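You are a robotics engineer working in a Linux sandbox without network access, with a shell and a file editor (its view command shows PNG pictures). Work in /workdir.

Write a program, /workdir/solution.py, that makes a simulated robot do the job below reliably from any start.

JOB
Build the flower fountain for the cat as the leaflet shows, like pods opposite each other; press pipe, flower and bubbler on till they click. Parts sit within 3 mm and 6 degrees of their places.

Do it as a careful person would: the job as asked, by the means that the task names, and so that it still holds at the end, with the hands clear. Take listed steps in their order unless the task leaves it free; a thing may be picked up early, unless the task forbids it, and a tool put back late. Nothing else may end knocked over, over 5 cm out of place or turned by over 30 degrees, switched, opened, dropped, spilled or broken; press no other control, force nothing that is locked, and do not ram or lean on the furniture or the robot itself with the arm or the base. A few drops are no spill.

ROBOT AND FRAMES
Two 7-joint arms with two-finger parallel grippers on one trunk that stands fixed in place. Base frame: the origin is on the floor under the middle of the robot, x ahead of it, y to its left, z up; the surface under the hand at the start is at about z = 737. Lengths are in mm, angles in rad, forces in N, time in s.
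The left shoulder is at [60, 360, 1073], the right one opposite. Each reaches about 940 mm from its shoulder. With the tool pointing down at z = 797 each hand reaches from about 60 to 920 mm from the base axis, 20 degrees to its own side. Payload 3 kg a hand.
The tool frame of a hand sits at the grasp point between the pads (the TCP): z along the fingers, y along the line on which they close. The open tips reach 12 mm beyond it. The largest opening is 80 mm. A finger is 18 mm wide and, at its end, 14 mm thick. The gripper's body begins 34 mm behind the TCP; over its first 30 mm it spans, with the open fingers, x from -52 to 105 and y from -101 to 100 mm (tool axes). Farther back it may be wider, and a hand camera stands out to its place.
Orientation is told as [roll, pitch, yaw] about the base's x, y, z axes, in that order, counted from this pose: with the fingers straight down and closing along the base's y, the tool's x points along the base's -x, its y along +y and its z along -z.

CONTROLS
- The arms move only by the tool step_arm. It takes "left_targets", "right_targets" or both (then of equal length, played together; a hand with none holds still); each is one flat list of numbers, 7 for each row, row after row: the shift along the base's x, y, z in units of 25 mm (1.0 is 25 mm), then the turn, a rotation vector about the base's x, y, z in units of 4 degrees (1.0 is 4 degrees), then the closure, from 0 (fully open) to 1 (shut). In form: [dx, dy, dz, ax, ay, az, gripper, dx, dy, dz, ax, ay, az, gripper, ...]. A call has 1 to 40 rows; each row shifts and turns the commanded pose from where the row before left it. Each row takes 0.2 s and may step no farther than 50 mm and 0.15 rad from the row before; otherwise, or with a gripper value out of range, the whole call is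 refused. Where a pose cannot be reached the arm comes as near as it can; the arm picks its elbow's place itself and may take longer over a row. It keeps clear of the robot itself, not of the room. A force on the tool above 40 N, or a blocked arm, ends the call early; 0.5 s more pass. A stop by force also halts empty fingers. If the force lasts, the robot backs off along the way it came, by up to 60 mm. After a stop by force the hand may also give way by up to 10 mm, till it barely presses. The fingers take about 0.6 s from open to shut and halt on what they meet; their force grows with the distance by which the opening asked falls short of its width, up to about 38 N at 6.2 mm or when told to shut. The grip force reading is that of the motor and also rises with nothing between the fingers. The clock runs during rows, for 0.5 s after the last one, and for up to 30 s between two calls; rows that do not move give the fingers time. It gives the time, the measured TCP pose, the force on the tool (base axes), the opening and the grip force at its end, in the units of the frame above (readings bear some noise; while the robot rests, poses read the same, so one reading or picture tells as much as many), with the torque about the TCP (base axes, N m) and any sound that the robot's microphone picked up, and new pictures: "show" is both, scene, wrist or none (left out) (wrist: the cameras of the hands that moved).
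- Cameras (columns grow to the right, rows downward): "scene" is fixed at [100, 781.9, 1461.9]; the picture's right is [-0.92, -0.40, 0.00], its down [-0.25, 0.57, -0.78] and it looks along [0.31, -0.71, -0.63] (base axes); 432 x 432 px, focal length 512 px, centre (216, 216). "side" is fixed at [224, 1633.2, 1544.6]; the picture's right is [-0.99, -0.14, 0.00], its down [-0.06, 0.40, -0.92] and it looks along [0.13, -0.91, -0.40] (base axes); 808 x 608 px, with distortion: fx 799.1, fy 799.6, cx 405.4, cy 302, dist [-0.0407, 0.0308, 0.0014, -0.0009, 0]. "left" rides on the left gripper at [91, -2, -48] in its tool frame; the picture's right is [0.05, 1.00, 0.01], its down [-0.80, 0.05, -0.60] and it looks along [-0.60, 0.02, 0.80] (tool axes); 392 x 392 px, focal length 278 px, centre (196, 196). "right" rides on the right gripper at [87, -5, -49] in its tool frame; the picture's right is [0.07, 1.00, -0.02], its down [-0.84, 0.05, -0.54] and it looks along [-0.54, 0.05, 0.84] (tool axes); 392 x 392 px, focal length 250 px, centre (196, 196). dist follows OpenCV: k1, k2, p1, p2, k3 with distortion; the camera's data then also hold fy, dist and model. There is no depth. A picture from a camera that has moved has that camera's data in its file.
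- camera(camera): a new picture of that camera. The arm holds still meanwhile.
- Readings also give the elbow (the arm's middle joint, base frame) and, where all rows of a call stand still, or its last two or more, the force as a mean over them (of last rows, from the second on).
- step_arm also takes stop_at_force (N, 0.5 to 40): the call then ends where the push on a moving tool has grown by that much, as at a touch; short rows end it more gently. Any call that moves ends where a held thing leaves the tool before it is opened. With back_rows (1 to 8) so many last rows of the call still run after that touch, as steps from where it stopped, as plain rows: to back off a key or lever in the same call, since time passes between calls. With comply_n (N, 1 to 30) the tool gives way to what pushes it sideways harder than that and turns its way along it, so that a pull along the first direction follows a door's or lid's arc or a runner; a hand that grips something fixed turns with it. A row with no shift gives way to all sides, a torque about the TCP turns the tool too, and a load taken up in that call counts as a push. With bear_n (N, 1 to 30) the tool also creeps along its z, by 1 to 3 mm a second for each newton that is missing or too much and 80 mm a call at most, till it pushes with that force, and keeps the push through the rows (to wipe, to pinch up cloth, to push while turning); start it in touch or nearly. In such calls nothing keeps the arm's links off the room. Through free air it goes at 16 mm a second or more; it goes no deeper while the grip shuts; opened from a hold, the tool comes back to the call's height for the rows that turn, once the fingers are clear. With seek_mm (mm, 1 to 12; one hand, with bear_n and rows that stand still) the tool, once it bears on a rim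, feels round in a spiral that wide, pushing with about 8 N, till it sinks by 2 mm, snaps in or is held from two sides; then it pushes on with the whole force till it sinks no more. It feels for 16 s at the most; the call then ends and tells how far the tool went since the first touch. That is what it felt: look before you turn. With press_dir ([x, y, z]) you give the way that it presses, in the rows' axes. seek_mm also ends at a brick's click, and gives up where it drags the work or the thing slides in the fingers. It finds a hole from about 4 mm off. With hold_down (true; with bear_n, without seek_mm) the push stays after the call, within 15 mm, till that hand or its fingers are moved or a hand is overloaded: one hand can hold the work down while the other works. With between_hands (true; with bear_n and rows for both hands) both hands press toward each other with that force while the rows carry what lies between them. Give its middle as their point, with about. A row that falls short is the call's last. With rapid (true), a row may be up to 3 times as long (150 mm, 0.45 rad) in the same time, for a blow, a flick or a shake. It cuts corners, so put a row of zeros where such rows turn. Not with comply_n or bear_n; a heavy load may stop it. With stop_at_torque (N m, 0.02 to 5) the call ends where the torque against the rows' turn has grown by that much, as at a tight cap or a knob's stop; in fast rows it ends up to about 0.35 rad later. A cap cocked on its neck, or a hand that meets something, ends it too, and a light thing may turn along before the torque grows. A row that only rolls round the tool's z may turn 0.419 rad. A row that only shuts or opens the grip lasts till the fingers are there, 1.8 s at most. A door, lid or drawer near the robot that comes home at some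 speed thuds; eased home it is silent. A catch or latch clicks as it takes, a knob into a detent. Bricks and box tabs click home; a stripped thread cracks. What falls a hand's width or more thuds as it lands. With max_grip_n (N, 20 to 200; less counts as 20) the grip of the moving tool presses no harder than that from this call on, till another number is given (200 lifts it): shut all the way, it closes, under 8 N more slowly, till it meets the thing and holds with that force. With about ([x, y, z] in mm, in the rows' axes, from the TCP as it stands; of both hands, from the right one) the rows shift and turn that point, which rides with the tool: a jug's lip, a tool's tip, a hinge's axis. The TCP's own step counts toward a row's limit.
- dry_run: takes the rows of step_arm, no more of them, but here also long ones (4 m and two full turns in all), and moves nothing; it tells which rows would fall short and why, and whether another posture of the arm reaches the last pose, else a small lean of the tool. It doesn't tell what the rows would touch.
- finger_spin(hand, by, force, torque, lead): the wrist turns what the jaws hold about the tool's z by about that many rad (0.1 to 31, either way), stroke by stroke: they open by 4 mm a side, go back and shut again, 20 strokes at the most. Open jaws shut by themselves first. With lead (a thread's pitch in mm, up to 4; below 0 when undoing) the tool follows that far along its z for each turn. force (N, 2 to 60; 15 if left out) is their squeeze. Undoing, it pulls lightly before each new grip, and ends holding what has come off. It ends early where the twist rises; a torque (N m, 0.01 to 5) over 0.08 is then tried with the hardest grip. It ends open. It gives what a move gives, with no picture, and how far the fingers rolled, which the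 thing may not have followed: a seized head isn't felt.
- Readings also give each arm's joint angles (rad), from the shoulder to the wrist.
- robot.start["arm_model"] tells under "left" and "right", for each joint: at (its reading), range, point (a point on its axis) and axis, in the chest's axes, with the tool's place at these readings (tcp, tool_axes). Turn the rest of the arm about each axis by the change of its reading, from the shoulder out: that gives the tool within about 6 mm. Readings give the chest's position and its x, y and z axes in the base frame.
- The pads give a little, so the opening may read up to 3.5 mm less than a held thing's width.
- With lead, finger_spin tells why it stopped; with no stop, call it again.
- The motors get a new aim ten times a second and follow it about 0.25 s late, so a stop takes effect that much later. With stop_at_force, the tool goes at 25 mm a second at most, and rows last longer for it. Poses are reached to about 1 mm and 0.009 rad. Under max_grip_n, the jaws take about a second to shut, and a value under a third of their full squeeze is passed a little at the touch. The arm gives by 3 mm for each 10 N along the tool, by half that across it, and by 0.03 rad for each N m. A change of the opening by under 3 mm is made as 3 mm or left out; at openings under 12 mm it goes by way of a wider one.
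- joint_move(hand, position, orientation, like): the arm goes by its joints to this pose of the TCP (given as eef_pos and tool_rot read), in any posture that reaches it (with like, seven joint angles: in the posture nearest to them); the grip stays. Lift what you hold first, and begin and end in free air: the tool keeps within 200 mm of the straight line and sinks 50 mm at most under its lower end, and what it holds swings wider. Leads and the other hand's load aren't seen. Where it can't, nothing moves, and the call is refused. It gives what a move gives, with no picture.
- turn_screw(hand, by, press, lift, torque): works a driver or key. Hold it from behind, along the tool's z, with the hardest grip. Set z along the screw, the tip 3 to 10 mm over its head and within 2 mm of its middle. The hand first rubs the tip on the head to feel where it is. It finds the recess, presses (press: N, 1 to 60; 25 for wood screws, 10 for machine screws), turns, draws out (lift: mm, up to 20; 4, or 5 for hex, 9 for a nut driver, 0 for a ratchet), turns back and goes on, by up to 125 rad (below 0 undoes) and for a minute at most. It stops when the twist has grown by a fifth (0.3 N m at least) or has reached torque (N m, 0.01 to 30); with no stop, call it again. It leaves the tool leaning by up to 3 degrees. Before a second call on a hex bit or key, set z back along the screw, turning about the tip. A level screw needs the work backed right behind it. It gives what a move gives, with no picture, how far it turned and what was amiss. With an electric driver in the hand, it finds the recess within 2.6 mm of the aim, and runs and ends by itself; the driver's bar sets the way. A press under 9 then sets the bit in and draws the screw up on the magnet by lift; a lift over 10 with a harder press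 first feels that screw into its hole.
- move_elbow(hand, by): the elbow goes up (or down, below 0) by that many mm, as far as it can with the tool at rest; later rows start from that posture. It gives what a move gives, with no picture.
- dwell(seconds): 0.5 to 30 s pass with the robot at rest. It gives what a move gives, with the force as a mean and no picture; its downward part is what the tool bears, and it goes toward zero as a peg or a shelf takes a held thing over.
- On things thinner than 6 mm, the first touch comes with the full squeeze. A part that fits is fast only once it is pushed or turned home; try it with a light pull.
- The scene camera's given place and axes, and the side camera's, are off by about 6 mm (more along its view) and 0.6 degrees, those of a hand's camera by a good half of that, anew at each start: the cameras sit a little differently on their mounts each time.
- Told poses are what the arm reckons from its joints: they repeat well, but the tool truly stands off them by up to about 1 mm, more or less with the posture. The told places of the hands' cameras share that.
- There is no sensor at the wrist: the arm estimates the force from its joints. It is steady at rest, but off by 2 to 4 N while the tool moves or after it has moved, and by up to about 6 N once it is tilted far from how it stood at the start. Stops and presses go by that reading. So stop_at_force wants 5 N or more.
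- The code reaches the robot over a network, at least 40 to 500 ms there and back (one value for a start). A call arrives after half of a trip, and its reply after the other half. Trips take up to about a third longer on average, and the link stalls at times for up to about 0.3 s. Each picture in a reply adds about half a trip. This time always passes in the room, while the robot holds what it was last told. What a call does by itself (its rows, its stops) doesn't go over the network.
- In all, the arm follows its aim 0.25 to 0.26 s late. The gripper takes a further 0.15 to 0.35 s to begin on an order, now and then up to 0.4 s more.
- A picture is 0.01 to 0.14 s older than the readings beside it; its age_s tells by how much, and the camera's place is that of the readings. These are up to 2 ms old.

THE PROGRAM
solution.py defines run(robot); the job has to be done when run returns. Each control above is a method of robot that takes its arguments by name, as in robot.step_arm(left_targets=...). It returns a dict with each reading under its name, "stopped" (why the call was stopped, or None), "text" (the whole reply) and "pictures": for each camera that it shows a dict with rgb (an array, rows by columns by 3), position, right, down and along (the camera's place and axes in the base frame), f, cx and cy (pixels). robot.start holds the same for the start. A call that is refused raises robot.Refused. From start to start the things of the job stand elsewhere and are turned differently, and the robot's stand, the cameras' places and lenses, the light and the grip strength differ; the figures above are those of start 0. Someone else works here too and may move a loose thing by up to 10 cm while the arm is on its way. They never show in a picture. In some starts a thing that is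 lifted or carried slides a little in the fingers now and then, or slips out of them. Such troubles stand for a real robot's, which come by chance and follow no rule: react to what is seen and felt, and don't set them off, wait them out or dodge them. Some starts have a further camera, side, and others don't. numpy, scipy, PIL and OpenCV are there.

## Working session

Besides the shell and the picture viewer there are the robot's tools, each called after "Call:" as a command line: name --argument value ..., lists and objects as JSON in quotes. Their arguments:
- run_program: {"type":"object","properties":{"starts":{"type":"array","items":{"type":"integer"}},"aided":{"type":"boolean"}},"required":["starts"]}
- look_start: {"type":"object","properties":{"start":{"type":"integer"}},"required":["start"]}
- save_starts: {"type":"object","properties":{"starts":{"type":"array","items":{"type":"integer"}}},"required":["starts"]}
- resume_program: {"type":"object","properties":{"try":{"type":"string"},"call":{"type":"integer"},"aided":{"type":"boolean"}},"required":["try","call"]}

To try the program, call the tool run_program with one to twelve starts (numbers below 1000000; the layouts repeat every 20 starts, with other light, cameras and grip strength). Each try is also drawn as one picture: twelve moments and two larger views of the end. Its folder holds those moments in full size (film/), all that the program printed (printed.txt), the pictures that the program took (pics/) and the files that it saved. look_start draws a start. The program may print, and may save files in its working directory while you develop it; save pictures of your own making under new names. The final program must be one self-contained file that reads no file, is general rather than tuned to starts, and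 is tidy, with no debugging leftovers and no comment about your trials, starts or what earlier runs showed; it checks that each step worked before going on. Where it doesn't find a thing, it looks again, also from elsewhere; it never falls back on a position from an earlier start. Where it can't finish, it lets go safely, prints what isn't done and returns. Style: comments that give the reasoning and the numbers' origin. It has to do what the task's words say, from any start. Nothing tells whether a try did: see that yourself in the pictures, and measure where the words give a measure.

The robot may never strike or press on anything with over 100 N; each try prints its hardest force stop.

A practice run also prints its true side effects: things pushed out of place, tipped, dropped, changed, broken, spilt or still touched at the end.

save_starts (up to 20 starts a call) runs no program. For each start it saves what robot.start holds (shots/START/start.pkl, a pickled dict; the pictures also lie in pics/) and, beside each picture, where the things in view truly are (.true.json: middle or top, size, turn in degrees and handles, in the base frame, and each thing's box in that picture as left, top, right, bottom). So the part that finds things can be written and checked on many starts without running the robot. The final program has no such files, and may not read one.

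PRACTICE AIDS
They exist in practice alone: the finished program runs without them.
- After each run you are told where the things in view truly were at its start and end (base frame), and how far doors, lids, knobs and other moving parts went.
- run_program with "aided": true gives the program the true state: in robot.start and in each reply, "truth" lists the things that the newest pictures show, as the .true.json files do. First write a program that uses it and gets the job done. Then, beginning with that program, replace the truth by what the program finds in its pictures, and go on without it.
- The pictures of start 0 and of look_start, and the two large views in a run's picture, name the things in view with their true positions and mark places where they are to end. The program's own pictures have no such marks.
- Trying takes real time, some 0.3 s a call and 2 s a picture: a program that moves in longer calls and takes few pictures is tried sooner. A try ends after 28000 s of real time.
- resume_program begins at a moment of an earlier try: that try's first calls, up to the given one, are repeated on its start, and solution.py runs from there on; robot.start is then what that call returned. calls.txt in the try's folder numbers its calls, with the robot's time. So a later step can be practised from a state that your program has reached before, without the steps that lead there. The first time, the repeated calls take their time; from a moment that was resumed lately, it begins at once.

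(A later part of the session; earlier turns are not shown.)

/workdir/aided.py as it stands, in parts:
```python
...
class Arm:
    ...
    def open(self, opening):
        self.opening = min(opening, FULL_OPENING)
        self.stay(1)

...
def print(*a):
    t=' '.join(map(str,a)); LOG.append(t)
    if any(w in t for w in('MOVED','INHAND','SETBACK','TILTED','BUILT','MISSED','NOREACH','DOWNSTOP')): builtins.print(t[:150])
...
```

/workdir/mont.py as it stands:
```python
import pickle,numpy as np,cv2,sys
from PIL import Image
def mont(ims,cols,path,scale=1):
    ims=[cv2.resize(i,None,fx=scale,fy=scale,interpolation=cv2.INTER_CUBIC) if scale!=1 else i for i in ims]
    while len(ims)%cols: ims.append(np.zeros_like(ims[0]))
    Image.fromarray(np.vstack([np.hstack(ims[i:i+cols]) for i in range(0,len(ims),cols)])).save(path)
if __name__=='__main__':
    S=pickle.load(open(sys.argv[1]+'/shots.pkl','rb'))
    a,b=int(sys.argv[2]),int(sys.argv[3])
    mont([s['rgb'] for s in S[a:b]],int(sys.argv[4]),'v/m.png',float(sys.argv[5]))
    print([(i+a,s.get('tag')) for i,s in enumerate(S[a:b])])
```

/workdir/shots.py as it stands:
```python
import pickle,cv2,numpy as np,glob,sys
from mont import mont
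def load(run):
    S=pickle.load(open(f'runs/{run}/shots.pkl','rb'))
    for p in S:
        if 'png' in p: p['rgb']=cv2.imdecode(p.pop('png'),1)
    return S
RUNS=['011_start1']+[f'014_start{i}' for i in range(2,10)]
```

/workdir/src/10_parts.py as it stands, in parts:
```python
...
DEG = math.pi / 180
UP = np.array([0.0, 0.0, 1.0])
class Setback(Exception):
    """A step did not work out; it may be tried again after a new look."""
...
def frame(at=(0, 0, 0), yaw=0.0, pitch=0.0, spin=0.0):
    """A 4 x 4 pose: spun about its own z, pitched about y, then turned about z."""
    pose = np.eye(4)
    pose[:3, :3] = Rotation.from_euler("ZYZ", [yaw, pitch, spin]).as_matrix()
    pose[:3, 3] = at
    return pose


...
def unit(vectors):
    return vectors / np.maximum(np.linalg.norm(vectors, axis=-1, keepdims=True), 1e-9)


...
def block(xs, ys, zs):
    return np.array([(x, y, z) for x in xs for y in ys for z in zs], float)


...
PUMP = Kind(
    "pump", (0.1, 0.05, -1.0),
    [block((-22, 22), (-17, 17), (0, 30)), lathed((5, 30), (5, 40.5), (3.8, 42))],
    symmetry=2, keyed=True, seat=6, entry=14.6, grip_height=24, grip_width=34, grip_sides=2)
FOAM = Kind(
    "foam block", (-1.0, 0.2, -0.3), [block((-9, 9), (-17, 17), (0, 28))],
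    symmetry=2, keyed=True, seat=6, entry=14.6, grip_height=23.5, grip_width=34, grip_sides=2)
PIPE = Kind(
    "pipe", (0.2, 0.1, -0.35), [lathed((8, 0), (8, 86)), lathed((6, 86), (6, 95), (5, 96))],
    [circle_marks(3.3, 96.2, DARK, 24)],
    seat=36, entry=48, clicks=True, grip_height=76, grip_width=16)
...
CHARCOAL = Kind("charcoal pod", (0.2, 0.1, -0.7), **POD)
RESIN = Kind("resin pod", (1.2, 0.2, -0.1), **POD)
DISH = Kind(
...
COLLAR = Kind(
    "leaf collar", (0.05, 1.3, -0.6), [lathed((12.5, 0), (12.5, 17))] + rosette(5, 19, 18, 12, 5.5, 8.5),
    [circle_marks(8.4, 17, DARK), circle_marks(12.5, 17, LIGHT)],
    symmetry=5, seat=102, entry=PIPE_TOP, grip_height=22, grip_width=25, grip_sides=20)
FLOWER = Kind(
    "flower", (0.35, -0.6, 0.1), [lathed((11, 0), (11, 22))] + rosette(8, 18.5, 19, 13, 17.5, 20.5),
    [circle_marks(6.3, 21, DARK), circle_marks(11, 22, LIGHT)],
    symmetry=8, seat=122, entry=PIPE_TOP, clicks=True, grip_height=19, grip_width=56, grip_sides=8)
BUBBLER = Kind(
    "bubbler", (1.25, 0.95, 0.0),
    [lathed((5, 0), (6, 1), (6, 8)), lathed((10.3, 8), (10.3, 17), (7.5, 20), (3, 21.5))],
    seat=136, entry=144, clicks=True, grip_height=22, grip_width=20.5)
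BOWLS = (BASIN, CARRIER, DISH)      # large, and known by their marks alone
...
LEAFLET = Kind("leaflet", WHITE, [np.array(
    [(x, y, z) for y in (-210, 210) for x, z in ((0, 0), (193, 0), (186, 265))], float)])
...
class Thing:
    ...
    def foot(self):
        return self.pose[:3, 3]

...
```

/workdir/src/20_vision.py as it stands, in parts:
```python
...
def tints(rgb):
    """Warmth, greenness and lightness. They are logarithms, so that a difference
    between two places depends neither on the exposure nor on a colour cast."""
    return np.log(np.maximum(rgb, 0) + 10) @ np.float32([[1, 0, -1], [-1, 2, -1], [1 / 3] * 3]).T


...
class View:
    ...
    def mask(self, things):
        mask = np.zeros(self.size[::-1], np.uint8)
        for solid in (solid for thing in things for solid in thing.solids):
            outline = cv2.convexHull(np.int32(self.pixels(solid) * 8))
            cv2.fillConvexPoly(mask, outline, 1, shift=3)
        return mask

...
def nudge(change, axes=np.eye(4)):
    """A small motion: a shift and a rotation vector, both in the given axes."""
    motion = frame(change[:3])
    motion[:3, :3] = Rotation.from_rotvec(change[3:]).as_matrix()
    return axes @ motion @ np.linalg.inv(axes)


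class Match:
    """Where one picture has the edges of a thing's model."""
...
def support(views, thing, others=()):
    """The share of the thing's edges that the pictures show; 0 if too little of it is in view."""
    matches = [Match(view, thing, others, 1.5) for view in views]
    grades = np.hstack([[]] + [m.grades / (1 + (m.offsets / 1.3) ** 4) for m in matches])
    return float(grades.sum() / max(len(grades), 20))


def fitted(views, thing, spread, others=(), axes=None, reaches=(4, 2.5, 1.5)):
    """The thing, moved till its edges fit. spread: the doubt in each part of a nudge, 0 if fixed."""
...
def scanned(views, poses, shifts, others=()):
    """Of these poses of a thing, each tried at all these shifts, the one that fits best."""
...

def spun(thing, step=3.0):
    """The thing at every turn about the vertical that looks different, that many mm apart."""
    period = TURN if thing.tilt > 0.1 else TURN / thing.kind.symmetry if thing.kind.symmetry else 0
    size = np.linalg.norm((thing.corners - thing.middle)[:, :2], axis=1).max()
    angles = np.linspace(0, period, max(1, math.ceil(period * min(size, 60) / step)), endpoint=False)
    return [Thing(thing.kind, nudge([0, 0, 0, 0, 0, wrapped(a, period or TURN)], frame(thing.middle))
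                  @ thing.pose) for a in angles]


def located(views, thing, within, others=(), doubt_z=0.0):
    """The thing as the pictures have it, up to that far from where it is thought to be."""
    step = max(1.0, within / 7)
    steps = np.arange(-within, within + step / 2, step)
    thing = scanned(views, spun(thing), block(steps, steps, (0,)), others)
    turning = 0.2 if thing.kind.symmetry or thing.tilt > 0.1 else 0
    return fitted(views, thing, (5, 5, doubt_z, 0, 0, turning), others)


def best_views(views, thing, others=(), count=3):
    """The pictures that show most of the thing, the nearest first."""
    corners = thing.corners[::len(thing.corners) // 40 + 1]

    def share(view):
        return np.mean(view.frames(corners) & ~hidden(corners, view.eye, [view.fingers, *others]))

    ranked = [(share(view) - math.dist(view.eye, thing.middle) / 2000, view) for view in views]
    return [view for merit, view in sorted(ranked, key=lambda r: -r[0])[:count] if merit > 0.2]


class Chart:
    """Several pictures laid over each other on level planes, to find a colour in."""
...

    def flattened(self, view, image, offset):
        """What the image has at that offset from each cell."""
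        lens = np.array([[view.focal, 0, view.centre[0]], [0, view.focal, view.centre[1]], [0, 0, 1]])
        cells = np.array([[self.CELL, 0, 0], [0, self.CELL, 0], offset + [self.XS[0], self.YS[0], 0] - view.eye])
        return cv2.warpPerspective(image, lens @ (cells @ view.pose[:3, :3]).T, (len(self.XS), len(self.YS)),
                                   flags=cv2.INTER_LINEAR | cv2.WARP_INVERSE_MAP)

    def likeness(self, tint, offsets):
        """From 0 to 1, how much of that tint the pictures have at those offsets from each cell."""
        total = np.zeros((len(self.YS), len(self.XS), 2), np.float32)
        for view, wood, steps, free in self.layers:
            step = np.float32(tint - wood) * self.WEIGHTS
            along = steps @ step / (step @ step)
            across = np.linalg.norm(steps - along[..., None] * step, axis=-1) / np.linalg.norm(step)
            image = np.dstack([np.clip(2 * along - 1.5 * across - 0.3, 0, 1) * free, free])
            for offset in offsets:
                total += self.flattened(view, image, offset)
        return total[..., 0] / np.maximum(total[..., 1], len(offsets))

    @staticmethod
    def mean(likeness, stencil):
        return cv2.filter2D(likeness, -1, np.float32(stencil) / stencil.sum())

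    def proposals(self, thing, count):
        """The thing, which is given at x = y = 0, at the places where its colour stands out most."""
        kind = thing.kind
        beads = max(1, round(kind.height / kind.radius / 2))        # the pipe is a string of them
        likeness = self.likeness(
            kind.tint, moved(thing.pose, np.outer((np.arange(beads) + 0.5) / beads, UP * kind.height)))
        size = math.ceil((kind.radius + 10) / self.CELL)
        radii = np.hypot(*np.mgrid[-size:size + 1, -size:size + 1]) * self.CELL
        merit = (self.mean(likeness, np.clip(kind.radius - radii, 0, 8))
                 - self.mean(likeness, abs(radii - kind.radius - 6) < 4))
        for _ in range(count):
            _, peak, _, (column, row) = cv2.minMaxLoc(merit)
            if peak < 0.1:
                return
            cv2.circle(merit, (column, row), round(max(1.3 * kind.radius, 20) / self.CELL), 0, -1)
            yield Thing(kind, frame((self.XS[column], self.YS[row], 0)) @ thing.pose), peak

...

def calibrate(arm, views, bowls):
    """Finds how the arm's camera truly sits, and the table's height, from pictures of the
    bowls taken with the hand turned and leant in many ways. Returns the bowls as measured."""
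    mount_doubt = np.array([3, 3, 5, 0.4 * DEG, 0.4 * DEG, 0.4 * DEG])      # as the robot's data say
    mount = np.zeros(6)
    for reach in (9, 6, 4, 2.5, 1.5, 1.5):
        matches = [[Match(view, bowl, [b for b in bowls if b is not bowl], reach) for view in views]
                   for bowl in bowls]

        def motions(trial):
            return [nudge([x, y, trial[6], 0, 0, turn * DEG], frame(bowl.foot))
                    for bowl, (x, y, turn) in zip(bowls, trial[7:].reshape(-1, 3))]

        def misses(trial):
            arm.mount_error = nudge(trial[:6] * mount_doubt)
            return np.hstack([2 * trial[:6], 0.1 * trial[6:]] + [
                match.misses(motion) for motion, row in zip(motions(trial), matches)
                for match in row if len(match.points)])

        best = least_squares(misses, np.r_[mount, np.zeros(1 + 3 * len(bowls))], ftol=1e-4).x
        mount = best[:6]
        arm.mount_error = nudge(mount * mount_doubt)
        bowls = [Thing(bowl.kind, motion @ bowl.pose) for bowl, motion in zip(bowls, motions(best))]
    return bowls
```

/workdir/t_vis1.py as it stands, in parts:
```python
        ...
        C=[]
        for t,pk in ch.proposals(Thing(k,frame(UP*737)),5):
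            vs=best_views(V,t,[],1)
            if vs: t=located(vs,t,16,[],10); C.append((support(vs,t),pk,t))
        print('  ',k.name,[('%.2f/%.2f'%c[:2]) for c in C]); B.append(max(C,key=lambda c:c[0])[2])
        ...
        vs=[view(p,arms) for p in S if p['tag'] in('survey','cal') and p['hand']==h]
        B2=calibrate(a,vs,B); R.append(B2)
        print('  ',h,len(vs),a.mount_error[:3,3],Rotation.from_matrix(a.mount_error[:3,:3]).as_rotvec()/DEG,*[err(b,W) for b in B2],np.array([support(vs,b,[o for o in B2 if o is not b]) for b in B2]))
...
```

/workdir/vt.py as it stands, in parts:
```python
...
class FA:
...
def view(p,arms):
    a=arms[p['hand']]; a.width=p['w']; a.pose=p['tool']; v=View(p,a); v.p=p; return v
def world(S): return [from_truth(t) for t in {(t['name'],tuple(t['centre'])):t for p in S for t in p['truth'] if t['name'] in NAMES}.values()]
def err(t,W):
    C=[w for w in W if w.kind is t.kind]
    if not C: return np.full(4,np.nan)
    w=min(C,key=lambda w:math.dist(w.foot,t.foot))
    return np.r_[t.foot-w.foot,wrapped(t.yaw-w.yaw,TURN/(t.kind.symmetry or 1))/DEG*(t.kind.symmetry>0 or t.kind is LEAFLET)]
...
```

```bash
cd /workdir && python - <<'E'
p='src/20_vision.py'; s=open(p).read()
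a=s.index('def located'); b=s.index('def best_views')
s=s[:a]+'''def located(views, thing, within, others=(), doubt_z=0.0):
    """The thing as the pictures have it, up to that far from where it is thought to be."""
    step = 1.5 * math.dist(views[0].eye, thing.middle) / views[0].focal

    def shifts(reach):
        steps = np.arange(-math.ceil(reach / step), math.ceil(reach / step) + 1) * step
        return block(steps, steps, (0,))

    if thing.kind in BOWLS:         # a rim shows the place at any turn
        thing, within = scanned(views, [thing], shifts(within), others), 3 + doubt_z / 2
    thing = scanned(views, spun(thing, 2 * step), shifts(within), others)
    turning = 0.2 if thing.kind.symmetry or thing.tilt > 0.1 else 0
    return fitted(views, thing, (5, 5, doubt_z, 0, 0, turning), others)


'''+s[b:]
s=s.replace("def spun(thing, step=3.0):","def spun(thing, step):")
open(p,'w').write(s)
E
cat >> vt.py <<'E'
def setup(r):
    S=load(r); arms=dict(left=FA(),right=FA()); C=pickle.load(open('v/cal.pkl','rb'))[r]
    for h in arms: arms[h].mount_error=C[h]
    return S,arms,C['z']
E
python t_vis1.py 014_start5 | tail -3
cat > t_vis2.py <<'E'
from vt import *
for r in RUNS if len(sys.argv)<2 else sys.argv[1:]:
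    S,arms,z=setup(r); t0=time.time()
    V=[view(p,arms) for p in S if p['tag']=='survey']; W=world([p for p in S if p['tag'] in('survey','cal')])
    big=[w for w in W if w.kind in BOWLS+(LEAFLET,)]
    ch=Chart(V,z,big); print(r)
    for k in (PUMP,FOAM,PIPE,CHARCOAL,RESIN,COLLAR,FLOWER,BUBBLER):
        o=[]
        for t,pk in ch.proposals(Thing(k,frame(UP*(z+8*(k is PIPE)))),5):
            vs=best_views(V,t,big,2); e0=err(t,W)
            if vs:
                t=located(vs,t,7,big); e=err(t,W); ok=np.hypot(*e0[:2])<12
                o.append('%.2f/%.2f'%(support(vs,t,big),pk)+('*(%.0f>%.1f,%.0f)'%(np.hypot(*e0[:2]),np.hypot(*e[:2]),e[3]) if ok else ''))
        print('  ',k.name[:6],*o)
    print('%.1fs'%(time.time()-t0))
E
python t_vis2.py
```

```text
   left 7 [-1.18  0.2   0.68] [ 0.2  -0.32 -0.03] [-1.31  2.06 -3.55 -0.24] [-1.32  1.84 -3.55  0.06] [-0.13  3.05 -3.55  0.17] [0.69 0.83 0.73]
   right 12 [-3.78 -0.17 -0.67] [ 0.15 -0.03  0.35] [-0.11 -0.24 -1.14 -0.57] [ 0.55  2.13 -1.14 -1.7 ] [ 0.08  0.44 -1.14 -0.16] [0.91 0.92 0.9 ]
   leaflet [ 7.56  0.82 -2.35 -0.55] 0.58 3.6s
011_start1
   pump 0.88/0.81*(2>1.0,0) 0.47/0.56 0.49/0.53 0.45/0.50 0.41/0.50
   foam b 0.94/0.76*(2>0.6,-1) 0.96/0.73*(2>0.9,-1) 0.16/0.18 0.39/0.17
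   pipe 0.44/0.58 0.88/0.56*(2>1.0,0) 0.36/0.47 0.73/0.43
   charco 0.39/0.82 0.53/0.77 0.49/0.72 0.99/0.69*(1>0.8,0) 0.99/0.68*(0>1.1,-0)
   resin  0.35/0.30 0.37/0.19 0.39/0.19 0.28/0.16 0.33/0.15
   leaf c 0.93/0.61*(1>0.5,-1)
   flower 0.90/0.83*(2>1.0,-0) 0.36/0.14 0.23/0.11
   bubble 0.80/0.71*(2>0.4,-0) 0.47/0.19 0.60/0.14
1.3s
014_start2
   pump 0.87/0.54*(1>0.4,0) 0.48/0.47 0.61/0.40 0.32/0.40 0.47/0.39
   foam b 0.89/0.80*(2>0.4,-1) 0.94/0.69*(1>0.8,0)
   pipe 0.28/0.42 0.31/0.34 0.25/0.29 0.77/0.26 0.40/0.25
   charco 0.56/0.79 0.48/0.79 0.47/0.56 0.50/0.56 0.96/0.52*(3>0.9,-0)
   resin  0.20/0.57 0.46/0.54 0.24/0.52 0.30/0.51 0.33/0.50
   leaf c 0.91/0.63*(1>0.5,-0)
   flower 0.91/0.54*(3>0.2,-0)
   bubble 0.88/0.87*(0>0.2,-0) 0.19/0.29 0.41/0.27 0.29/0.27 0.13/0.26
1.2s
014_start3
   pump 0.91/0.73*(2>1.2,1) 0.60/0.46 0.60/0.44 0.42/0.40 0.52/0.40
   foam b 0.91/0.85*(1>0.6,0) 0.95/0.74*(1>0.8,0) 0.36/0.10
   pipe 0.84/0.65*(4>0.6,0) 0.35/0.53 0.46/0.48 0.74/0.47 0.35/0.45
   charco 0.50/0.88 0.50/0.78 0.42/0.77 0.98/0.74*(0>1.3,-0) 0.98/0.69*(2>0.7,0)
   resin  0.45/0.21 0.46/0.20 0.65/0.19 0.40/0.19 0.32/0.17
   leaf c 0.90/0.54*(1>0.8,-0)
   flower 0.88/0.84*(2>0.6,0) 0.18/0.14 0.20/0.13 0.29/0.13 0.20/0.13
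   bubble 0.87/0.80*(2>1.3,-0)
1.5s
014_start4
   pump 0.83/0.82*(2>0.9,1) 0.49/0.52 0.51/0.50
   foam b 0.94/0.87*(1>0.3,-1) 0.85/0.73*(1>0.4,-1) 0.21/0.15 0.32/0.12 0.21/0.12
   pipe 0.82/0.73*(3>1.0,0) 0.53/0.53 0.67/0.48 0.43/0.42 0.63/0.39
   charco 0.46/0.93 0.40/0.79 0.99/0.71*(1>0.6,-0) 0.50/0.71 0.46/0.63
   resin  0.75/0.46*(2>0.7,0) 0.31/0.38*(0>4.4,0) 0.35/0.15 0.30/0.13
   leaf c 0.89/0.59*(2>0.8,1)
   flower 0.85/0.88*(5>0.8,1)
   bubble 0.63/0.96*(2>0.3,0) 0.72/0.34 0.65/0.30
1.3s
014_start5
   pump 0.87/0.80*(0>0.2,-1) 0.56/0.53 0.37/0.47 0.51/0.42 0.41/0.42
   foam b 0.84/0.75*(2>0.4,-0) 0.92/0.71*(2>2.1,-0)
   pipe 0.91/0.40*(2>1.1,0) 0.57/0.35
   charco 0.42/0.80 0.37/0.74 0.48/0.72 0.42/0.68 0.85/0.68*(3>1.0,-0)
   resin  0.58/0.34 0.77/0.26*(3>2.5,-0) 0.34/0.18 0.31/0.14 0.18/0.14
   leaf c 0.66/0.67*(4>2.7,0)
   flower 0.77/0.84*(2>1.6,0)
   bubble 0.86/0.91*(1>1.0,0) 0.57/0.46 0.58/0.46 0.59/0.23 0.61/0.22
1.3s
014_start6
   pump 0.98/0.85*(4>0.8,1) 0.55/0.55 0.47/0.51 0.48/0.42 0.45/0.40
   foam b 0.96/0.85*(2>0.5,1) 0.91/0.77*(1>0.2,1) 0.03/0.22 0.33/0.18
   pipe 0.80/0.60*(1>0.3,0) 0.50/0.43 0.45/0.40 0.45/0.37 0.42/0.37
   charco 0.51/0.63 0.99/0.57*(1>0.8,-0) 0.55/0.54 0.99/0.54*(2>0.5,-0) 0.34/0.51
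   resin  0.70/0.34*(2>0.4,-0) 0.60/0.31*(5>0.3,0) 0.48/0.25 0.18/0.21 0.37/0.21
   leaf c 0.93/0.54*(1>0.9,1)
   flower 0.88/0.69*(1>0.6,0)
   bubble 0.91/0.82*(1>0.7,0) 0.52/0.15 0.54/0.12
1.2s
014_start7
   pump 0.82/0.77*(0>0.7,-0) 0.46/0.45 0.53/0.44 0.37/0.40 0.39/0.38
   foam b 0.94/0.78*(0>0.4,1) 0.93/0.76*(2>0.4,2)
   pipe 0.84/0.66*(2>0.7,0) 0.39/0.45 0.37/0.43 0.02/0.33
   charco 0.37/0.81 0.52/0.73 0.42/0.71 0.38/0.60 0.99/0.59*(2>0.6,0)
   resin  0.31/0.55 0.29/0.49 0.32/0.46 0.34/0.46 0.28/0.41
   leaf c 0.91/0.61*(2>0.9,1)
   flower 0.84/0.91*(4>0.5,-0)
   bubble 0.73/0.94*(1>0.3,0) 0.47/0.49 0.60/0.41 0.57/0.37 0.35/0.34
1.2s
014_start8
   pump 0.87/0.81*(2>0.7,-0) 0.46/0.51 0.52/0.49 0.52/0.48 0.53/0.45
   foam b 0.93/0.82*(0>0.5,-0) 0.93/0.81*(2>1.0,0)
   pipe 0.88/0.60*(2>0.4,0) 0.53/0.51 0.17/0.42 0.39/0.40 0.47/0.38
   charco 0.53/0.64 0.48/0.54 0.99/0.53*(3>0.7,-0) 0.99/0.53*(2>1.2,0) 0.40/0.52
   resin  0.86/0.61 0.49/0.52 0.67/0.51*(2>1.0,-0) 0.57/0.44 0.46/0.40
   leaf c 0.89/0.69*(2>0.5,-1)
   flower 0.84/0.90*(4>1.3,1)
   bubble 0.90/0.83*(1>1.1,0) 0.66/0.62 0.73/0.44 0.60/0.36 0.52/0.27
1.3s
014_start9
   pump 0.87/0.75*(0>0.1,1) 0.51/0.61 0.34/0.56 0.49/0.49 0.52/0.43
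   foam b 0.92/0.87*(1>0.8,-3) 0.94/0.84*(0>0.7,-0) 0.21/0.11
   pipe 0.78/0.70*(0>0.5,0) 0.61/0.28 0.13/0.25 0.30/0.24
   charco 0.52/0.89 0.47/0.86 0.46/0.73 0.96/0.60*(0>0.8,0) 0.99/0.59*(1>0.9,0)
   resin  0.72/0.31 0.41/0.27 0.72/0.23 0.32/0.13
   leaf c 0.89/0.57*(2>0.3,0)
   flower 0.93/0.93*(1>0.6,0)
   bubble 0.94/0.86*(1>0.9,0)
1.2s
```

```bash
cd /workdir && python - <<'E'
p='src/20_vision.py'; s=open(p).read()
a=s.index('def calibrate')
s=s[:a]+'''def calibrate(arm, views, bowls):
    """Finds how the arm's camera truly sits, from pictures of the bowls taken with the hand
    turned and leant in many ways. Returns the table's height, which comes out along with it."""
    sightings = []
    for index, bowl in enumerate(bowls):
        others = [other for other in bowls if other is not bowl]
        for view in best_views(views, bowl, others, len(views)):
            seen = located([view], bowl, 12, others, doubt_z=8)
            if support([view], seen, others) > 0.75:
                sightings.append((index, np.linalg.inv(seen.pose), Match(view, seen, others, 1.5)))
    if len(sightings) < 4:
        raise Setback(f"the {arm.name} camera shows too little to calibrate it")
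    doubt = np.array([3, 3, 5, 0.4 * DEG, 0.4 * DEG, 0.4 * DEG])        # as the robot's data say

    def misses(trial):
        arm.mount_error = nudge(trial[:6] * doubt)
        poses = [bowl.pose @ frame((x, y, trial[6]), turn * DEG)
                 for bowl, (x, y, turn) in zip(bowls, trial[7:].reshape(-1, 3))]
        return np.hstack([2 * trial[:6], 0.1 * trial[6:]]
                         + [match.misses(poses[index] @ undo) for index, undo, match in sightings])

    best = least_squares(misses, np.zeros(7 + 3 * len(bowls)), ftol=1e-6).x
    arm.mount_error = nudge(best[:6] * doubt)
    return bowls[0].foot[2] + best[6]


'''
s=s.replace("""        for _ in range(count):
            _, peak, _, (column, row) = cv2.minMaxLoc(merit)""","""        for _ in range(count):
            _, peak, _, (column, row) = cv2.minMaxLoc(merit, self.top)""")
s=s.replace("""    def flattened(self""","""        # The table's top: where all pictures show its wood, and the holes that things leave in that.
        wooden = self.overlaid([np.float32(np.linalg.norm(steps, axis=-1) < 0.25)
                                for _, _, steps, _ in self.layers], [UP * table])
        self.wooden = wooden
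        self.top = np.ones(wooden.shape, np.uint8)

    def flattened(self""").replace("free))\n\n        # The table's top","free))\n        # The table's top")
a=s.index('    def likeness'); b=s.index('    @staticmethod\n    def mean')
s=s[:a]+'''    def overlaid(self, images, offsets):
        """The mean of an image for each picture, at those offsets from each cell."""
        total = np.zeros((len(self.YS), len(self.XS), 2), np.float32)
        for (view, _, _, free), image in zip(self.layers, images):
            for offset in offsets:
                total += self.flattened(view, np.dstack([image * free, free]), offset)
        return total[..., 0] / np.maximum(total[..., 1], len(offsets))

    def likeness(self, tint, offsets):
        """From 0 to 1, how much of that tint the pictures have at those offsets from each cell."""
        images = []
        for _, wood, steps, _ in self.layers:
            step = np.float32(tint - wood) * self.WEIGHTS
            along = steps @ step / (step @ step)
            across = np.linalg.norm(steps - along[..., None] * step, axis=-1) / np.linalg.norm(step)
            images.append(np.clip(2 * along - 1.5 * across - 0.3, 0, 1))
        return self.overlaid(images, offsets)

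'''+s[b:]
open(p,'w').write(s)
E
python t_vis1.py | grep -E "left|right" | cut -c1-175
python - <<'E'
from vt import *
ims=[]
for r in RUNS:
    S,arms,z=setup(r)
    V=[view(p,arms) for p in S if p['tag']=='survey']; W=world([p for p in S if p['tag'] in('survey','cal')])
    ch=Chart(V,z); ims.append(np.uint8(ch.wooden*255)[::-1,::-1].T)
    for t in [w for w in W if w.kind is RESIN][:1]:
        v=best_views(V,t)[0]; T=tints(v.rgb)[cv2.erode(v.mask([t]),np.ones((3,3)))>0]; T=T[np.argsort(T[:,0])]
        print(r,[l[1] for l in ch.layers if l[0] is v],*[c.mean(0) for c in np.array_split(T,4)])
mont(ims,3,'v/m.png',.6)
E
```

```text
011_start1 [array([0.9 , 0.54, 0.  ])] [0.56 0.22 5.06] [1.   0.33 4.76] [1.32 0.38 4.6 ] [1.65 0.59 4.35]
014_start2 [array([0.52, 0.15, 0.  ])] [0.48 0.25 5.29] [0.82 0.28 5.05] [1.01 0.31 4.91] [1.48 0.25 4.25]
014_start3 [array([0.57, 0.5 , 0.  ])] [0.19 0.13 5.48] [0.44 0.2  5.33] [0.61 0.21 5.24] [0.83 0.24 5.01]
014_start4 [array([0.58, 0.15, 0.  ])] [0.4  0.12 5.06] [0.79 0.2  4.76] [1.09 0.25 4.59] [1.46 0.38 4.23]
014_start5 [array([0.5, 0.3, 0. ])] [0.45 0.23 5.22] [0.85 0.4  4.97] [1.1  0.52 4.83] [1.63 0.74 4.39]
014_start6 [array([0.49, 0.26, 0.  ])] [0.32 0.14 5.21] [0.72 0.21 4.92] [0.96 0.19 4.82] [1.28 0.29 4.48]
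014_start7 [array([0.57, 0.08, 0.  ])] [0.56 0.18 5.04] [1.   0.31 4.75] [1.3  0.4  4.59] [1.74 0.45 4.03]
014_start8 [array([0.44, 0.09, 0.  ])] [0.43 0.15 5.33] [0.91 0.22 5.02] [1.15 0.28 4.94] [1.58 0.5  4.52]
014_start9 [array([0.52, 0.25, 0.  ])] [0.36 0.09 5.09] [0.71 0.14 4.78] [0.95 0.15 4.65] [1.4  0.19 4.11]Traceback (most recent call last):
  File "/workdir/t_vis1.py", line 20, in <module>
    print('  ',h,len(vs),a.mount_error[:3,3],Rotation.from_matrix(a.mount_error[:3,:3]).as_rotvec()/DEG,*[err(b,W) for b in B2],np.array([support(vs,b,[o for o in B2 if o is not b]) for b in B2]))
                                                                                                                            ^^
TypeError: 'numpy.float64' object is not iterable
```

View /workdir/v/m.png

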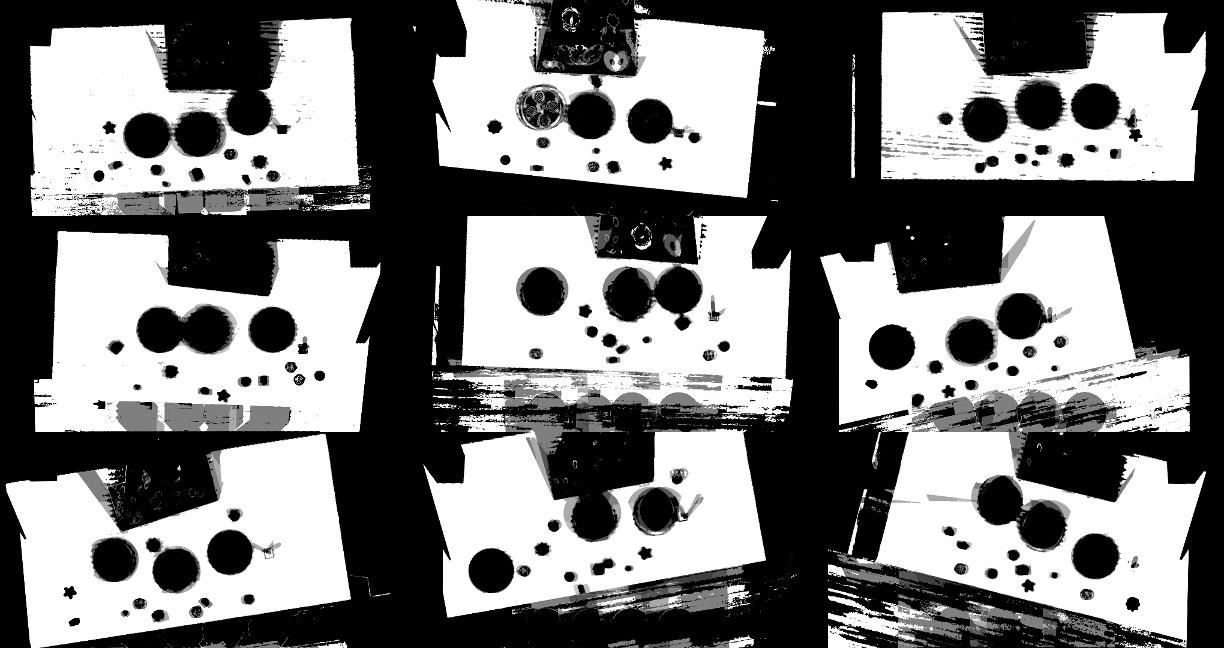

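```bash
cd /workdir && python - <<'E'
p='src/20_vision.py'; s=open(p).read()
a=s.index("        # The table's top"); b=s.index('    def flattened')
s=s[:a]+'''        # The table's top: the hull of the largest patch where all pictures show its wood.
        wooden = self.overlaid([np.float32(np.linalg.norm(steps, axis=-1) < 0.3)
                                for _, _, steps, _ in self.layers], [UP * table])
        wooden = cv2.morphologyEx(np.uint8(wooden > 0.8), cv2.MORPH_OPEN, np.ones((15, 15)))
        self.top = np.zeros_like(wooden)
        if wooden.any():
            cv2.fillConvexPoly(self.top, cv2.convexHull(cv2.findNonZero(wooden)), 1)
        self.top = cv2.dilate(self.top, np.ones((15, 15)))

'''.replace("the largest patch","the wide patches")+s[b:]
s=s.replace("""            across = np.linalg.norm(steps - along[..., None] * step, axis=-1) / np.linalg.norm(step)
            images.append(np.clip(2 * along - 1.5 * across - 0.3, 0, 1))
""","""            images.append(np.clip(1.2 * along, 0, 1) * np.clip(3 * unit(steps) @ unit(step) - 1.3, 0, 1))
""")
open(p,'w').write(s)
p='src/10_parts.py'; s=open(p).read()
s=s.replace("(1.2, 0.2, -0.1)","(1.15, -0.05, -0.2)")
open(p,'w').write(s)
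p='t_vis1.py'; s=open(p).read()
s=s.replace("B2=calibrate(a,vs,B); R.append(B2)","""zz=calibrate(a,vs,B); B2=[located(best_views(vs,b,[],3) or vs,Thing(b.kind,frame((*b.foot[:2],zz),b.yaw)),8) for b in B]; R.append(B2)""").replace("vs,t,16,","vs,t,30,").replace("737)),5)","737)),6)")
open(p,'w').write(s)
E
python t_vis1.py | cut -c1-175 | grep -v -E "basin|dish"; sed -i 's/PIPE)))),5)/PIPE)))),6)/' t_vis2.py; python t_vis2.py | grep -v -E "foam|leaf|flower"
```

```text
011_start1 table 747.0
   filter carrier ['0.95/0.56', '0.36/0.52', '0.37/0.47', '0.31/0.32', '0.19/0.29', '0.19/0.28']
   left 11 [-0.39 -2.38  5.  ] [ 0.11 -0.2  -0.21] [-0.7   0.9  -0.89  0.02] [ 0.35  0.41 -0.89 -0.28] [-0.24  0.17 -0.89  0.28] [0.94 0.91 0.96]
   right 12 [-3.49 -1.43  3.47] [-0.21 -0.09 -0.39] [-0.63  0.55 -0.69 -0.04] [-0.04  0.66 -0.69 -0.54] [-0.09  0.45 -0.69  0.24] [0.92 0.92 0.87]
   leaflet [ 2.7   1.04 -0.79  0.1 ] 0.78 15.9s
014_start2 table 731.0
   filter carrier ['0.35/0.58', '0.94/0.47', '0.41/0.46', '0.35/0.29', '0.11/0.29', '0.22/0.29']
   left 11 [ 0.29  2.66 -3.41] [ 0.    0.2  -0.14] [ 0.41  0.33  0.2  -0.16] [ 0.44  0.05  0.2  -0.33] [-0.08 -0.21  0.2  -0.2 ] [0.94 0.92 0.92]
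   right 12 [ 2.45 -1.1   7.64] [0.29 0.07 0.31] [-0.45  0.86 -0.13 -0.04] [-1.73  0.16 -0.13 -0.25] [-1.01  0.51 -0.13 -0.16] [0.89 0.76 0.92]
   leaflet [ 3.6   3.98  0.03 -0.4 ] 0.65 16.2s
014_start3 table 744.0
   filter carrier ['0.74/0.56', '0.34/0.55', '0.33/0.53', '0.27/0.37', '0.27/0.35', '0.09/0.29']
   left 12 [1.53 0.48 4.28] [-0.04 -0.14 -0.87] [-0.35 -0.16  0.07 -0.21] [-0.78 -0.19  0.07 -0.4 ] [-0.27 -0.39  0.07 -0.08] [0.95 0.81 0.87]
   right 12 [1.7  0.86 2.81] [-0.27  0.21  0.27] [-0.09 -1.07 -0.88 -0.45] [-0.04 -0.13 -0.88 -0.58] [ 0.05 -0.61 -0.88 -0.12] [0.93 0.8  0.92]
   leaflet [ 3.69 -1.41 -0.41  0.22] 0.68 15.7s
014_start4 table 748.0
   filter carrier ['0.31/0.54', '0.93/0.50', '0.30/0.47', '0.16/0.42', '0.27/0.37', '0.29/0.35']
   left 12 [ 2.12 -2.94  1.91] [ 0.09 -0.33  0.24] [ 0.21  0.11 -1.34 -0.24] [-0.11  0.17 -0.34 -0.34] [ 0.63 -0.19 -0.34 -0.07] [0.93 0.88 0.82]
   right 12 [-2.04 -1.07  1.33] [ 0.22  0.27 -0.04] [-0.18  0.15 -0.86 -0.34] [ 0.01  0.85  0.14 -0.52] [-0.05  0.49  0.14 -0.2 ] [0.93 0.87 0.98]
   leaflet [ 4.65  1.72 -0.1   0.18] 0.72 18.7s
014_start5 table 739.0
   filter carrier ['0.29/0.59', '0.87/0.49', '0.34/0.42', '0.25/0.35', '0.25/0.33', '0.21/0.28']
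   left 7 [-1.13  3.52 -0.04] [ 0.34 -0.52  0.04] [-0.15  0.57 -1.35 -0.27] [ 0.12  0.22 -1.35 -0.01] [ 0.17  1.51 -1.35  0.13] [0.94 0.84 0.88]
   right 12 [-3.86 -0.23 -0.67] [ 0.14 -0.    0.37] [-0.06 -0.22 -1.14 -0.6 ] [ 3.49  1.09 -1.14 -4.6 ] [ 0.16  0.35 -1.14 -0.16] [0.91 0.86 0.89]
   leaflet [ 6.66  0.19 -1.25 -0.43] 0.65 10.8s
014_start6 table 731.0
   filter carrier ['0.33/0.62', '0.93/0.57', '0.34/0.52', '0.14/0.49', '0.33/0.34', '0.36/0.34']
   left 11 [ 1.75 -2.65  0.87] [ 0.31  0.14 -0.09] [-0.28  0.12 -0.46 -0.34] [ 0.17 -0.01 -0.46 -0.04] [ 0.23  0.14 -0.46  0.07] [0.94 0.9  0.97]
   right 11 [0.27 1.23 5.32] [0.28 0.2  0.17] [-0.26 -0.34 -0.74 -0.06] [-1.12 -0.22 -0.74  0.23] [-1.16 -0.4  -0.74  5.64] [0.91 0.83 0.5 ]
   leaflet [ 3.15  2.66 -0.6  -0.08] 0.77 14.7s
014_start7 table 742.0
   filter carrier ['0.33/0.60', '0.33/0.57', '0.91/0.56', '0.18/0.37', '0.29/0.32', '0.19/0.31']
   left 11 [-0.35 -0.32 -2.26] [-0.08  0.18 -0.36] [ 0.19 -0.12 -1.38  0.4 ] [-0.44 -0.63 -1.38 -0.46] [ 0.14 -0.35 -1.38  0.28] [0.92 0.9  0.89]
   right 12 [-0.88 -3.9   6.78] [-0.05 -0.01 -0.36] [ 0.87 -1.22  0.86  0.36] [ 0.02 -2.97  0.86 -0.87] [-0.35 -1.47  0.86  0.08] [0.84 0.72 0.95]
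   leaflet [ 2.56 -1.55 -0.26 -0.13] 0.67 13.7s
014_start8 table 738.0
   filter carrier ['0.36/0.68', '0.90/0.53', '0.38/0.48', '0.20/0.37', '0.12/0.35', '0.29/0.29']
   left 12 [ 2.91 -0.45 -0.84] [-0.29 -0.06  0.19] [ 0.71 -0.37 -1.46 -0.58] [ 1.58 -2.03 -1.46  0.15] [ 0.65  0.53 -1.46  0.27] [0.92 0.88 0.99]
   right 9 [1.34 0.1  8.22] [ 0.21 -0.31 -0.11] [-0.26 -0.57  1.87 -0.56] [ 0.57 -0.57  1.87  0.39] [ 0.95 -2.59  1.87 -2.44] [0.8  0.89 0.58]
   leaflet [ 4.5  -0.28  0.21 -0.21] 0.61 11.7s
014_start9 table 748.0
   filter carrier ['0.92/0.55', '0.31/0.55', '0.33/0.49', '0.29/0.39', '0.12/0.36', '0.27/0.35']
   left 9 [-0.25  1.72 -2.52] [ 0.05 -0.06 -0.08] [-0.84  0.82 -1.55  0.37] [ 0.18  0.04 -1.55  0.43] [-0.95  0.94 -1.55 -0.42] [0.94 0.91 0.89]
   right 12 [-0.13 -0.01  5.2 ] [-0.19 -0.05  0.16] [ 0.37 -0.22 -0.66  0.31] [ 2.1  -0.42 -0.66  0.54] [ 0.62 -0.37 -0.66 -0.56] [0.93 0.82 0.96]
   leaflet [ 3.92 -5.42 -1.11  0.07] 0.72 12.4s
011_start1
   pump 0.88/0.80*(1>0.8,0) 0.56/0.60 0.47/0.59 0.74/0.57 0.44/0.56 0.63/0.55
   pipe 0.43/0.53 0.88/0.40*(2>1.1,0) 0.31/0.40 0.66/0.39
   charco 0.36/0.78 0.99/0.72*(3>1.1,-0) 0.54/0.71 0.99/0.71*(3>0.7,0) 0.49/0.59 0.54/0.53
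   resin  0.29/0.46 0.58/0.33 0.37/0.31 0.39/0.17 0.36/0.16 0.34/0.15
   bubble 0.80/0.78*(2>0.4,-0) 0.35/0.32 0.23/0.30 0.23/0.30 0.47/0.28 0.38/0.28
1.8s
014_start2
   pump 0.85/0.66*(2>0.5,0) 0.49/0.60 0.41/0.41 0.49/0.38 0.57/0.36 0.44/0.33
   pipe 0.75/0.46*(4>1.1,0) 0.27/0.38 0.77/0.38 0.66/0.32 0.61/0.31 0.31/0.30
   charco 0.57/0.67 0.48/0.62 0.40/0.60 0.96/0.49*(3>1.0,-0) 0.99/0.45*(1>0.3,0) 0.18/0.43
   resin  0.22/0.54 0.47/0.52 0.33/0.50 0.25/0.48 0.22/0.46 0.26/0.36
   bubble 0.90/0.82*(0>0.3,-0) 0.43/0.49 0.41/0.41 0.35/0.40 0.57/0.38 0.42/0.33
1.6s
014_start3
   pump 0.91/0.76*(2>1.1,1) 0.63/0.61 0.62/0.58 0.51/0.56 0.42/0.54 0.41/0.50
   pipe 0.84/0.61*(1>0.6,0) 0.35/0.49 0.46/0.46 0.74/0.45 0.44/0.41 0.62/0.39
   charco 0.97/0.84*(0>1.3,-0) 0.98/0.82*(2>0.6,0) 0.47/0.81 0.39/0.72 0.50/0.70 0.50/0.52
   resin  0.33/0.37 0.33/0.36 0.42/0.33 0.31/0.32 0.36/0.30 0.35/0.28
   bubble 0.86/0.76*(1>1.2,-0) 0.32/0.26 0.35/0.25 0.46/0.25 0.28/0.25 0.43/0.24
1.7s
014_start4
   pump 0.82/0.81*(4>0.7,1) 0.54/0.62 0.49/0.62 0.51/0.59 0.43/0.54
   pipe 0.82/0.66*(3>1.0,0) 0.53/0.62 0.65/0.44 0.68/0.39
   charco 0.47/0.84 0.40/0.72 0.40/0.69 0.99/0.69*(1>0.6,-0) 0.99/0.59*(2>0.4,-0) 0.49/0.57
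   resin  0.73/0.37*(2>0.8,0) 0.31/0.30*(0>4.6,0) 0.34/0.18 0.30/0.13
   bubble 0.62/0.93*(1>0.3,0) 0.73/0.44 0.62/0.41 0.50/0.29 0.51/0.27 0.54/0.26
1.6s
014_start5
   pump 0.84/0.81*(3>0.5,-0) 0.56/0.55 0.47/0.53 0.55/0.52 0.52/0.50 0.42/0.46
   pipe 0.92/0.63*(0>0.6,0) 0.56/0.41 0.49/0.37 0.38/0.36 0.05/0.34 0.32/0.32
   charco 0.70/0.77 0.98/0.74*(1>0.7,-0) 0.41/0.73 0.98/0.71*(1>0.8,0) 0.38/0.67 0.40/0.62
   resin  0.66/0.36 0.37/0.32 0.40/0.30 0.52/0.24 0.42/0.23 0.68/0.22
   bubble 0.85/0.84*(1>0.9,0) 0.59/0.54 0.55/0.51 0.58/0.35 0.60/0.33 0.40/0.31
1.5s
014_start6
   pump 0.98/0.77*(3>0.8,1) 0.55/0.61 0.51/0.59 0.51/0.46 0.47/0.38 0.45/0.34
   pipe 0.80/0.52*(1>0.6,0) 0.57/0.35 0.32/0.32 0.24/0.32
   charco 0.37/0.59 0.51/0.55 0.50/0.54 0.47/0.47 0.40/0.46 0.56/0.45
   resin  0.46/0.43 0.30/0.36 0.44/0.34*(12>7.7,-0) 0.53/0.33*(11>0.8,0) 0.27/0.32 0.37/0.31
   bubble 0.91/0.83*(1>0.5,0) 0.52/0.27 0.58/0.22 0.45/0.14 0.06/0.14 0.49/0.14
1.4s
014_start7
   pump 0.77/0.76*(3>0.8,-3) 0.47/0.52 0.58/0.51 0.54/0.51 0.48/0.51 0.48/0.36
   pipe 0.84/0.66*(2>0.9,0) 0.42/0.39 0.32/0.35 0.12/0.35 0.10/0.33 0.30/0.32
   charco 0.39/0.82 0.43/0.66 0.49/0.58 0.46/0.54 0.23/0.50 0.51/0.50
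   resin  0.32/0.53 0.31/0.47 0.31/0.47 0.68/0.36*(12>0.1,0) 0.77/0.35 0.25/0.33
   bubble 0.77/0.91*(1>0.2,0) 0.47/0.56 0.60/0.51 0.40/0.41 0.31/0.39 0.58/0.39
1.5s
014_start8
   pump 0.87/0.72*(1>0.6,-0) 0.48/0.59 0.51/0.52 0.53/0.48 0.65/0.43 0.39/0.39
   pipe 0.90/0.52*(1>1.2,0) 0.54/0.45 0.29/0.35 0.37/0.32
   charco 0.54/0.66 0.49/0.58 0.51/0.50 0.42/0.44 0.99/0.43*(5>0.8,-0) 0.43/0.41
   resin  0.88/0.54 0.40/0.48 0.70/0.44*(2>1.1,-0) 0.32/0.42 0.43/0.37 0.32/0.32
   bubble 0.86/0.75*(2>1.0,0) 0.62/0.71 0.65/0.58 0.66/0.51 0.52/0.40 0.52/0.39
1.5s
014_start9
   pump 0.81/0.74*(0>0.1,1) 0.52/0.69 0.34/0.63 0.51/0.55 0.49/0.53 0.57/0.52
   pipe 0.78/0.58*(0>0.7,0) 0.45/0.35 0.53/0.34 0.14/0.33 0.61/0.30 0.07/0.30
   charco 0.51/0.83 0.46/0.80 0.94/0.65*(0>1.1,0) 0.44/0.59 0.99/0.59*(1>1.0,0) 0.52/0.58
   resin  0.48/0.39 0.42/0.37 0.45/0.37 0.46/0.36 0.32/0.32 0.72/0.28
   bubble 0.94/0.82*(1>1.2,0) 0.60/0.24 0.56/0.19 0.56/0.11 0.62/0.11
1.7s
```

```bash
cd /workdir && python - <<'E'
from vt import *
ims=[]
for r in RUNS[6],RUNS[2]:
    S,arms,z=setup(r)
    V=[view(p,arms) for p in S if p['tag']=='survey']; W=world([p for p in S if p['tag'] in('survey','cal')])
    big=[w for w in W if w.kind in BOWLS+(LEAFLET,)]
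    ch=Chart(V,z,big)
    for k in CHARCOAL,RESIN:
        im=np.dstack([np.uint8(ch.likeness(k.tint,[UP*(z+11)])*255)]*3); im[...,2]|=ch.top*60
        for t,pk in ch.proposals(Thing(k,frame(UP*z)),6): cv2.circle(im,(int((t.foot[0]-200)/2.5),int((t.foot[1]+850)/2.5)),12,(255,0,0))
        for t in W:
            if t.kind is k: cv2.circle(im,(int((t.foot[0]-200)/2.5),int((t.foot[1]+850)/2.5)),15,(0,255,0))
        ims.append(im[::-1,::-1].transpose(1,0,2))
mont(ims,2,'v/m.png')
E
```

```text
(no output)
```

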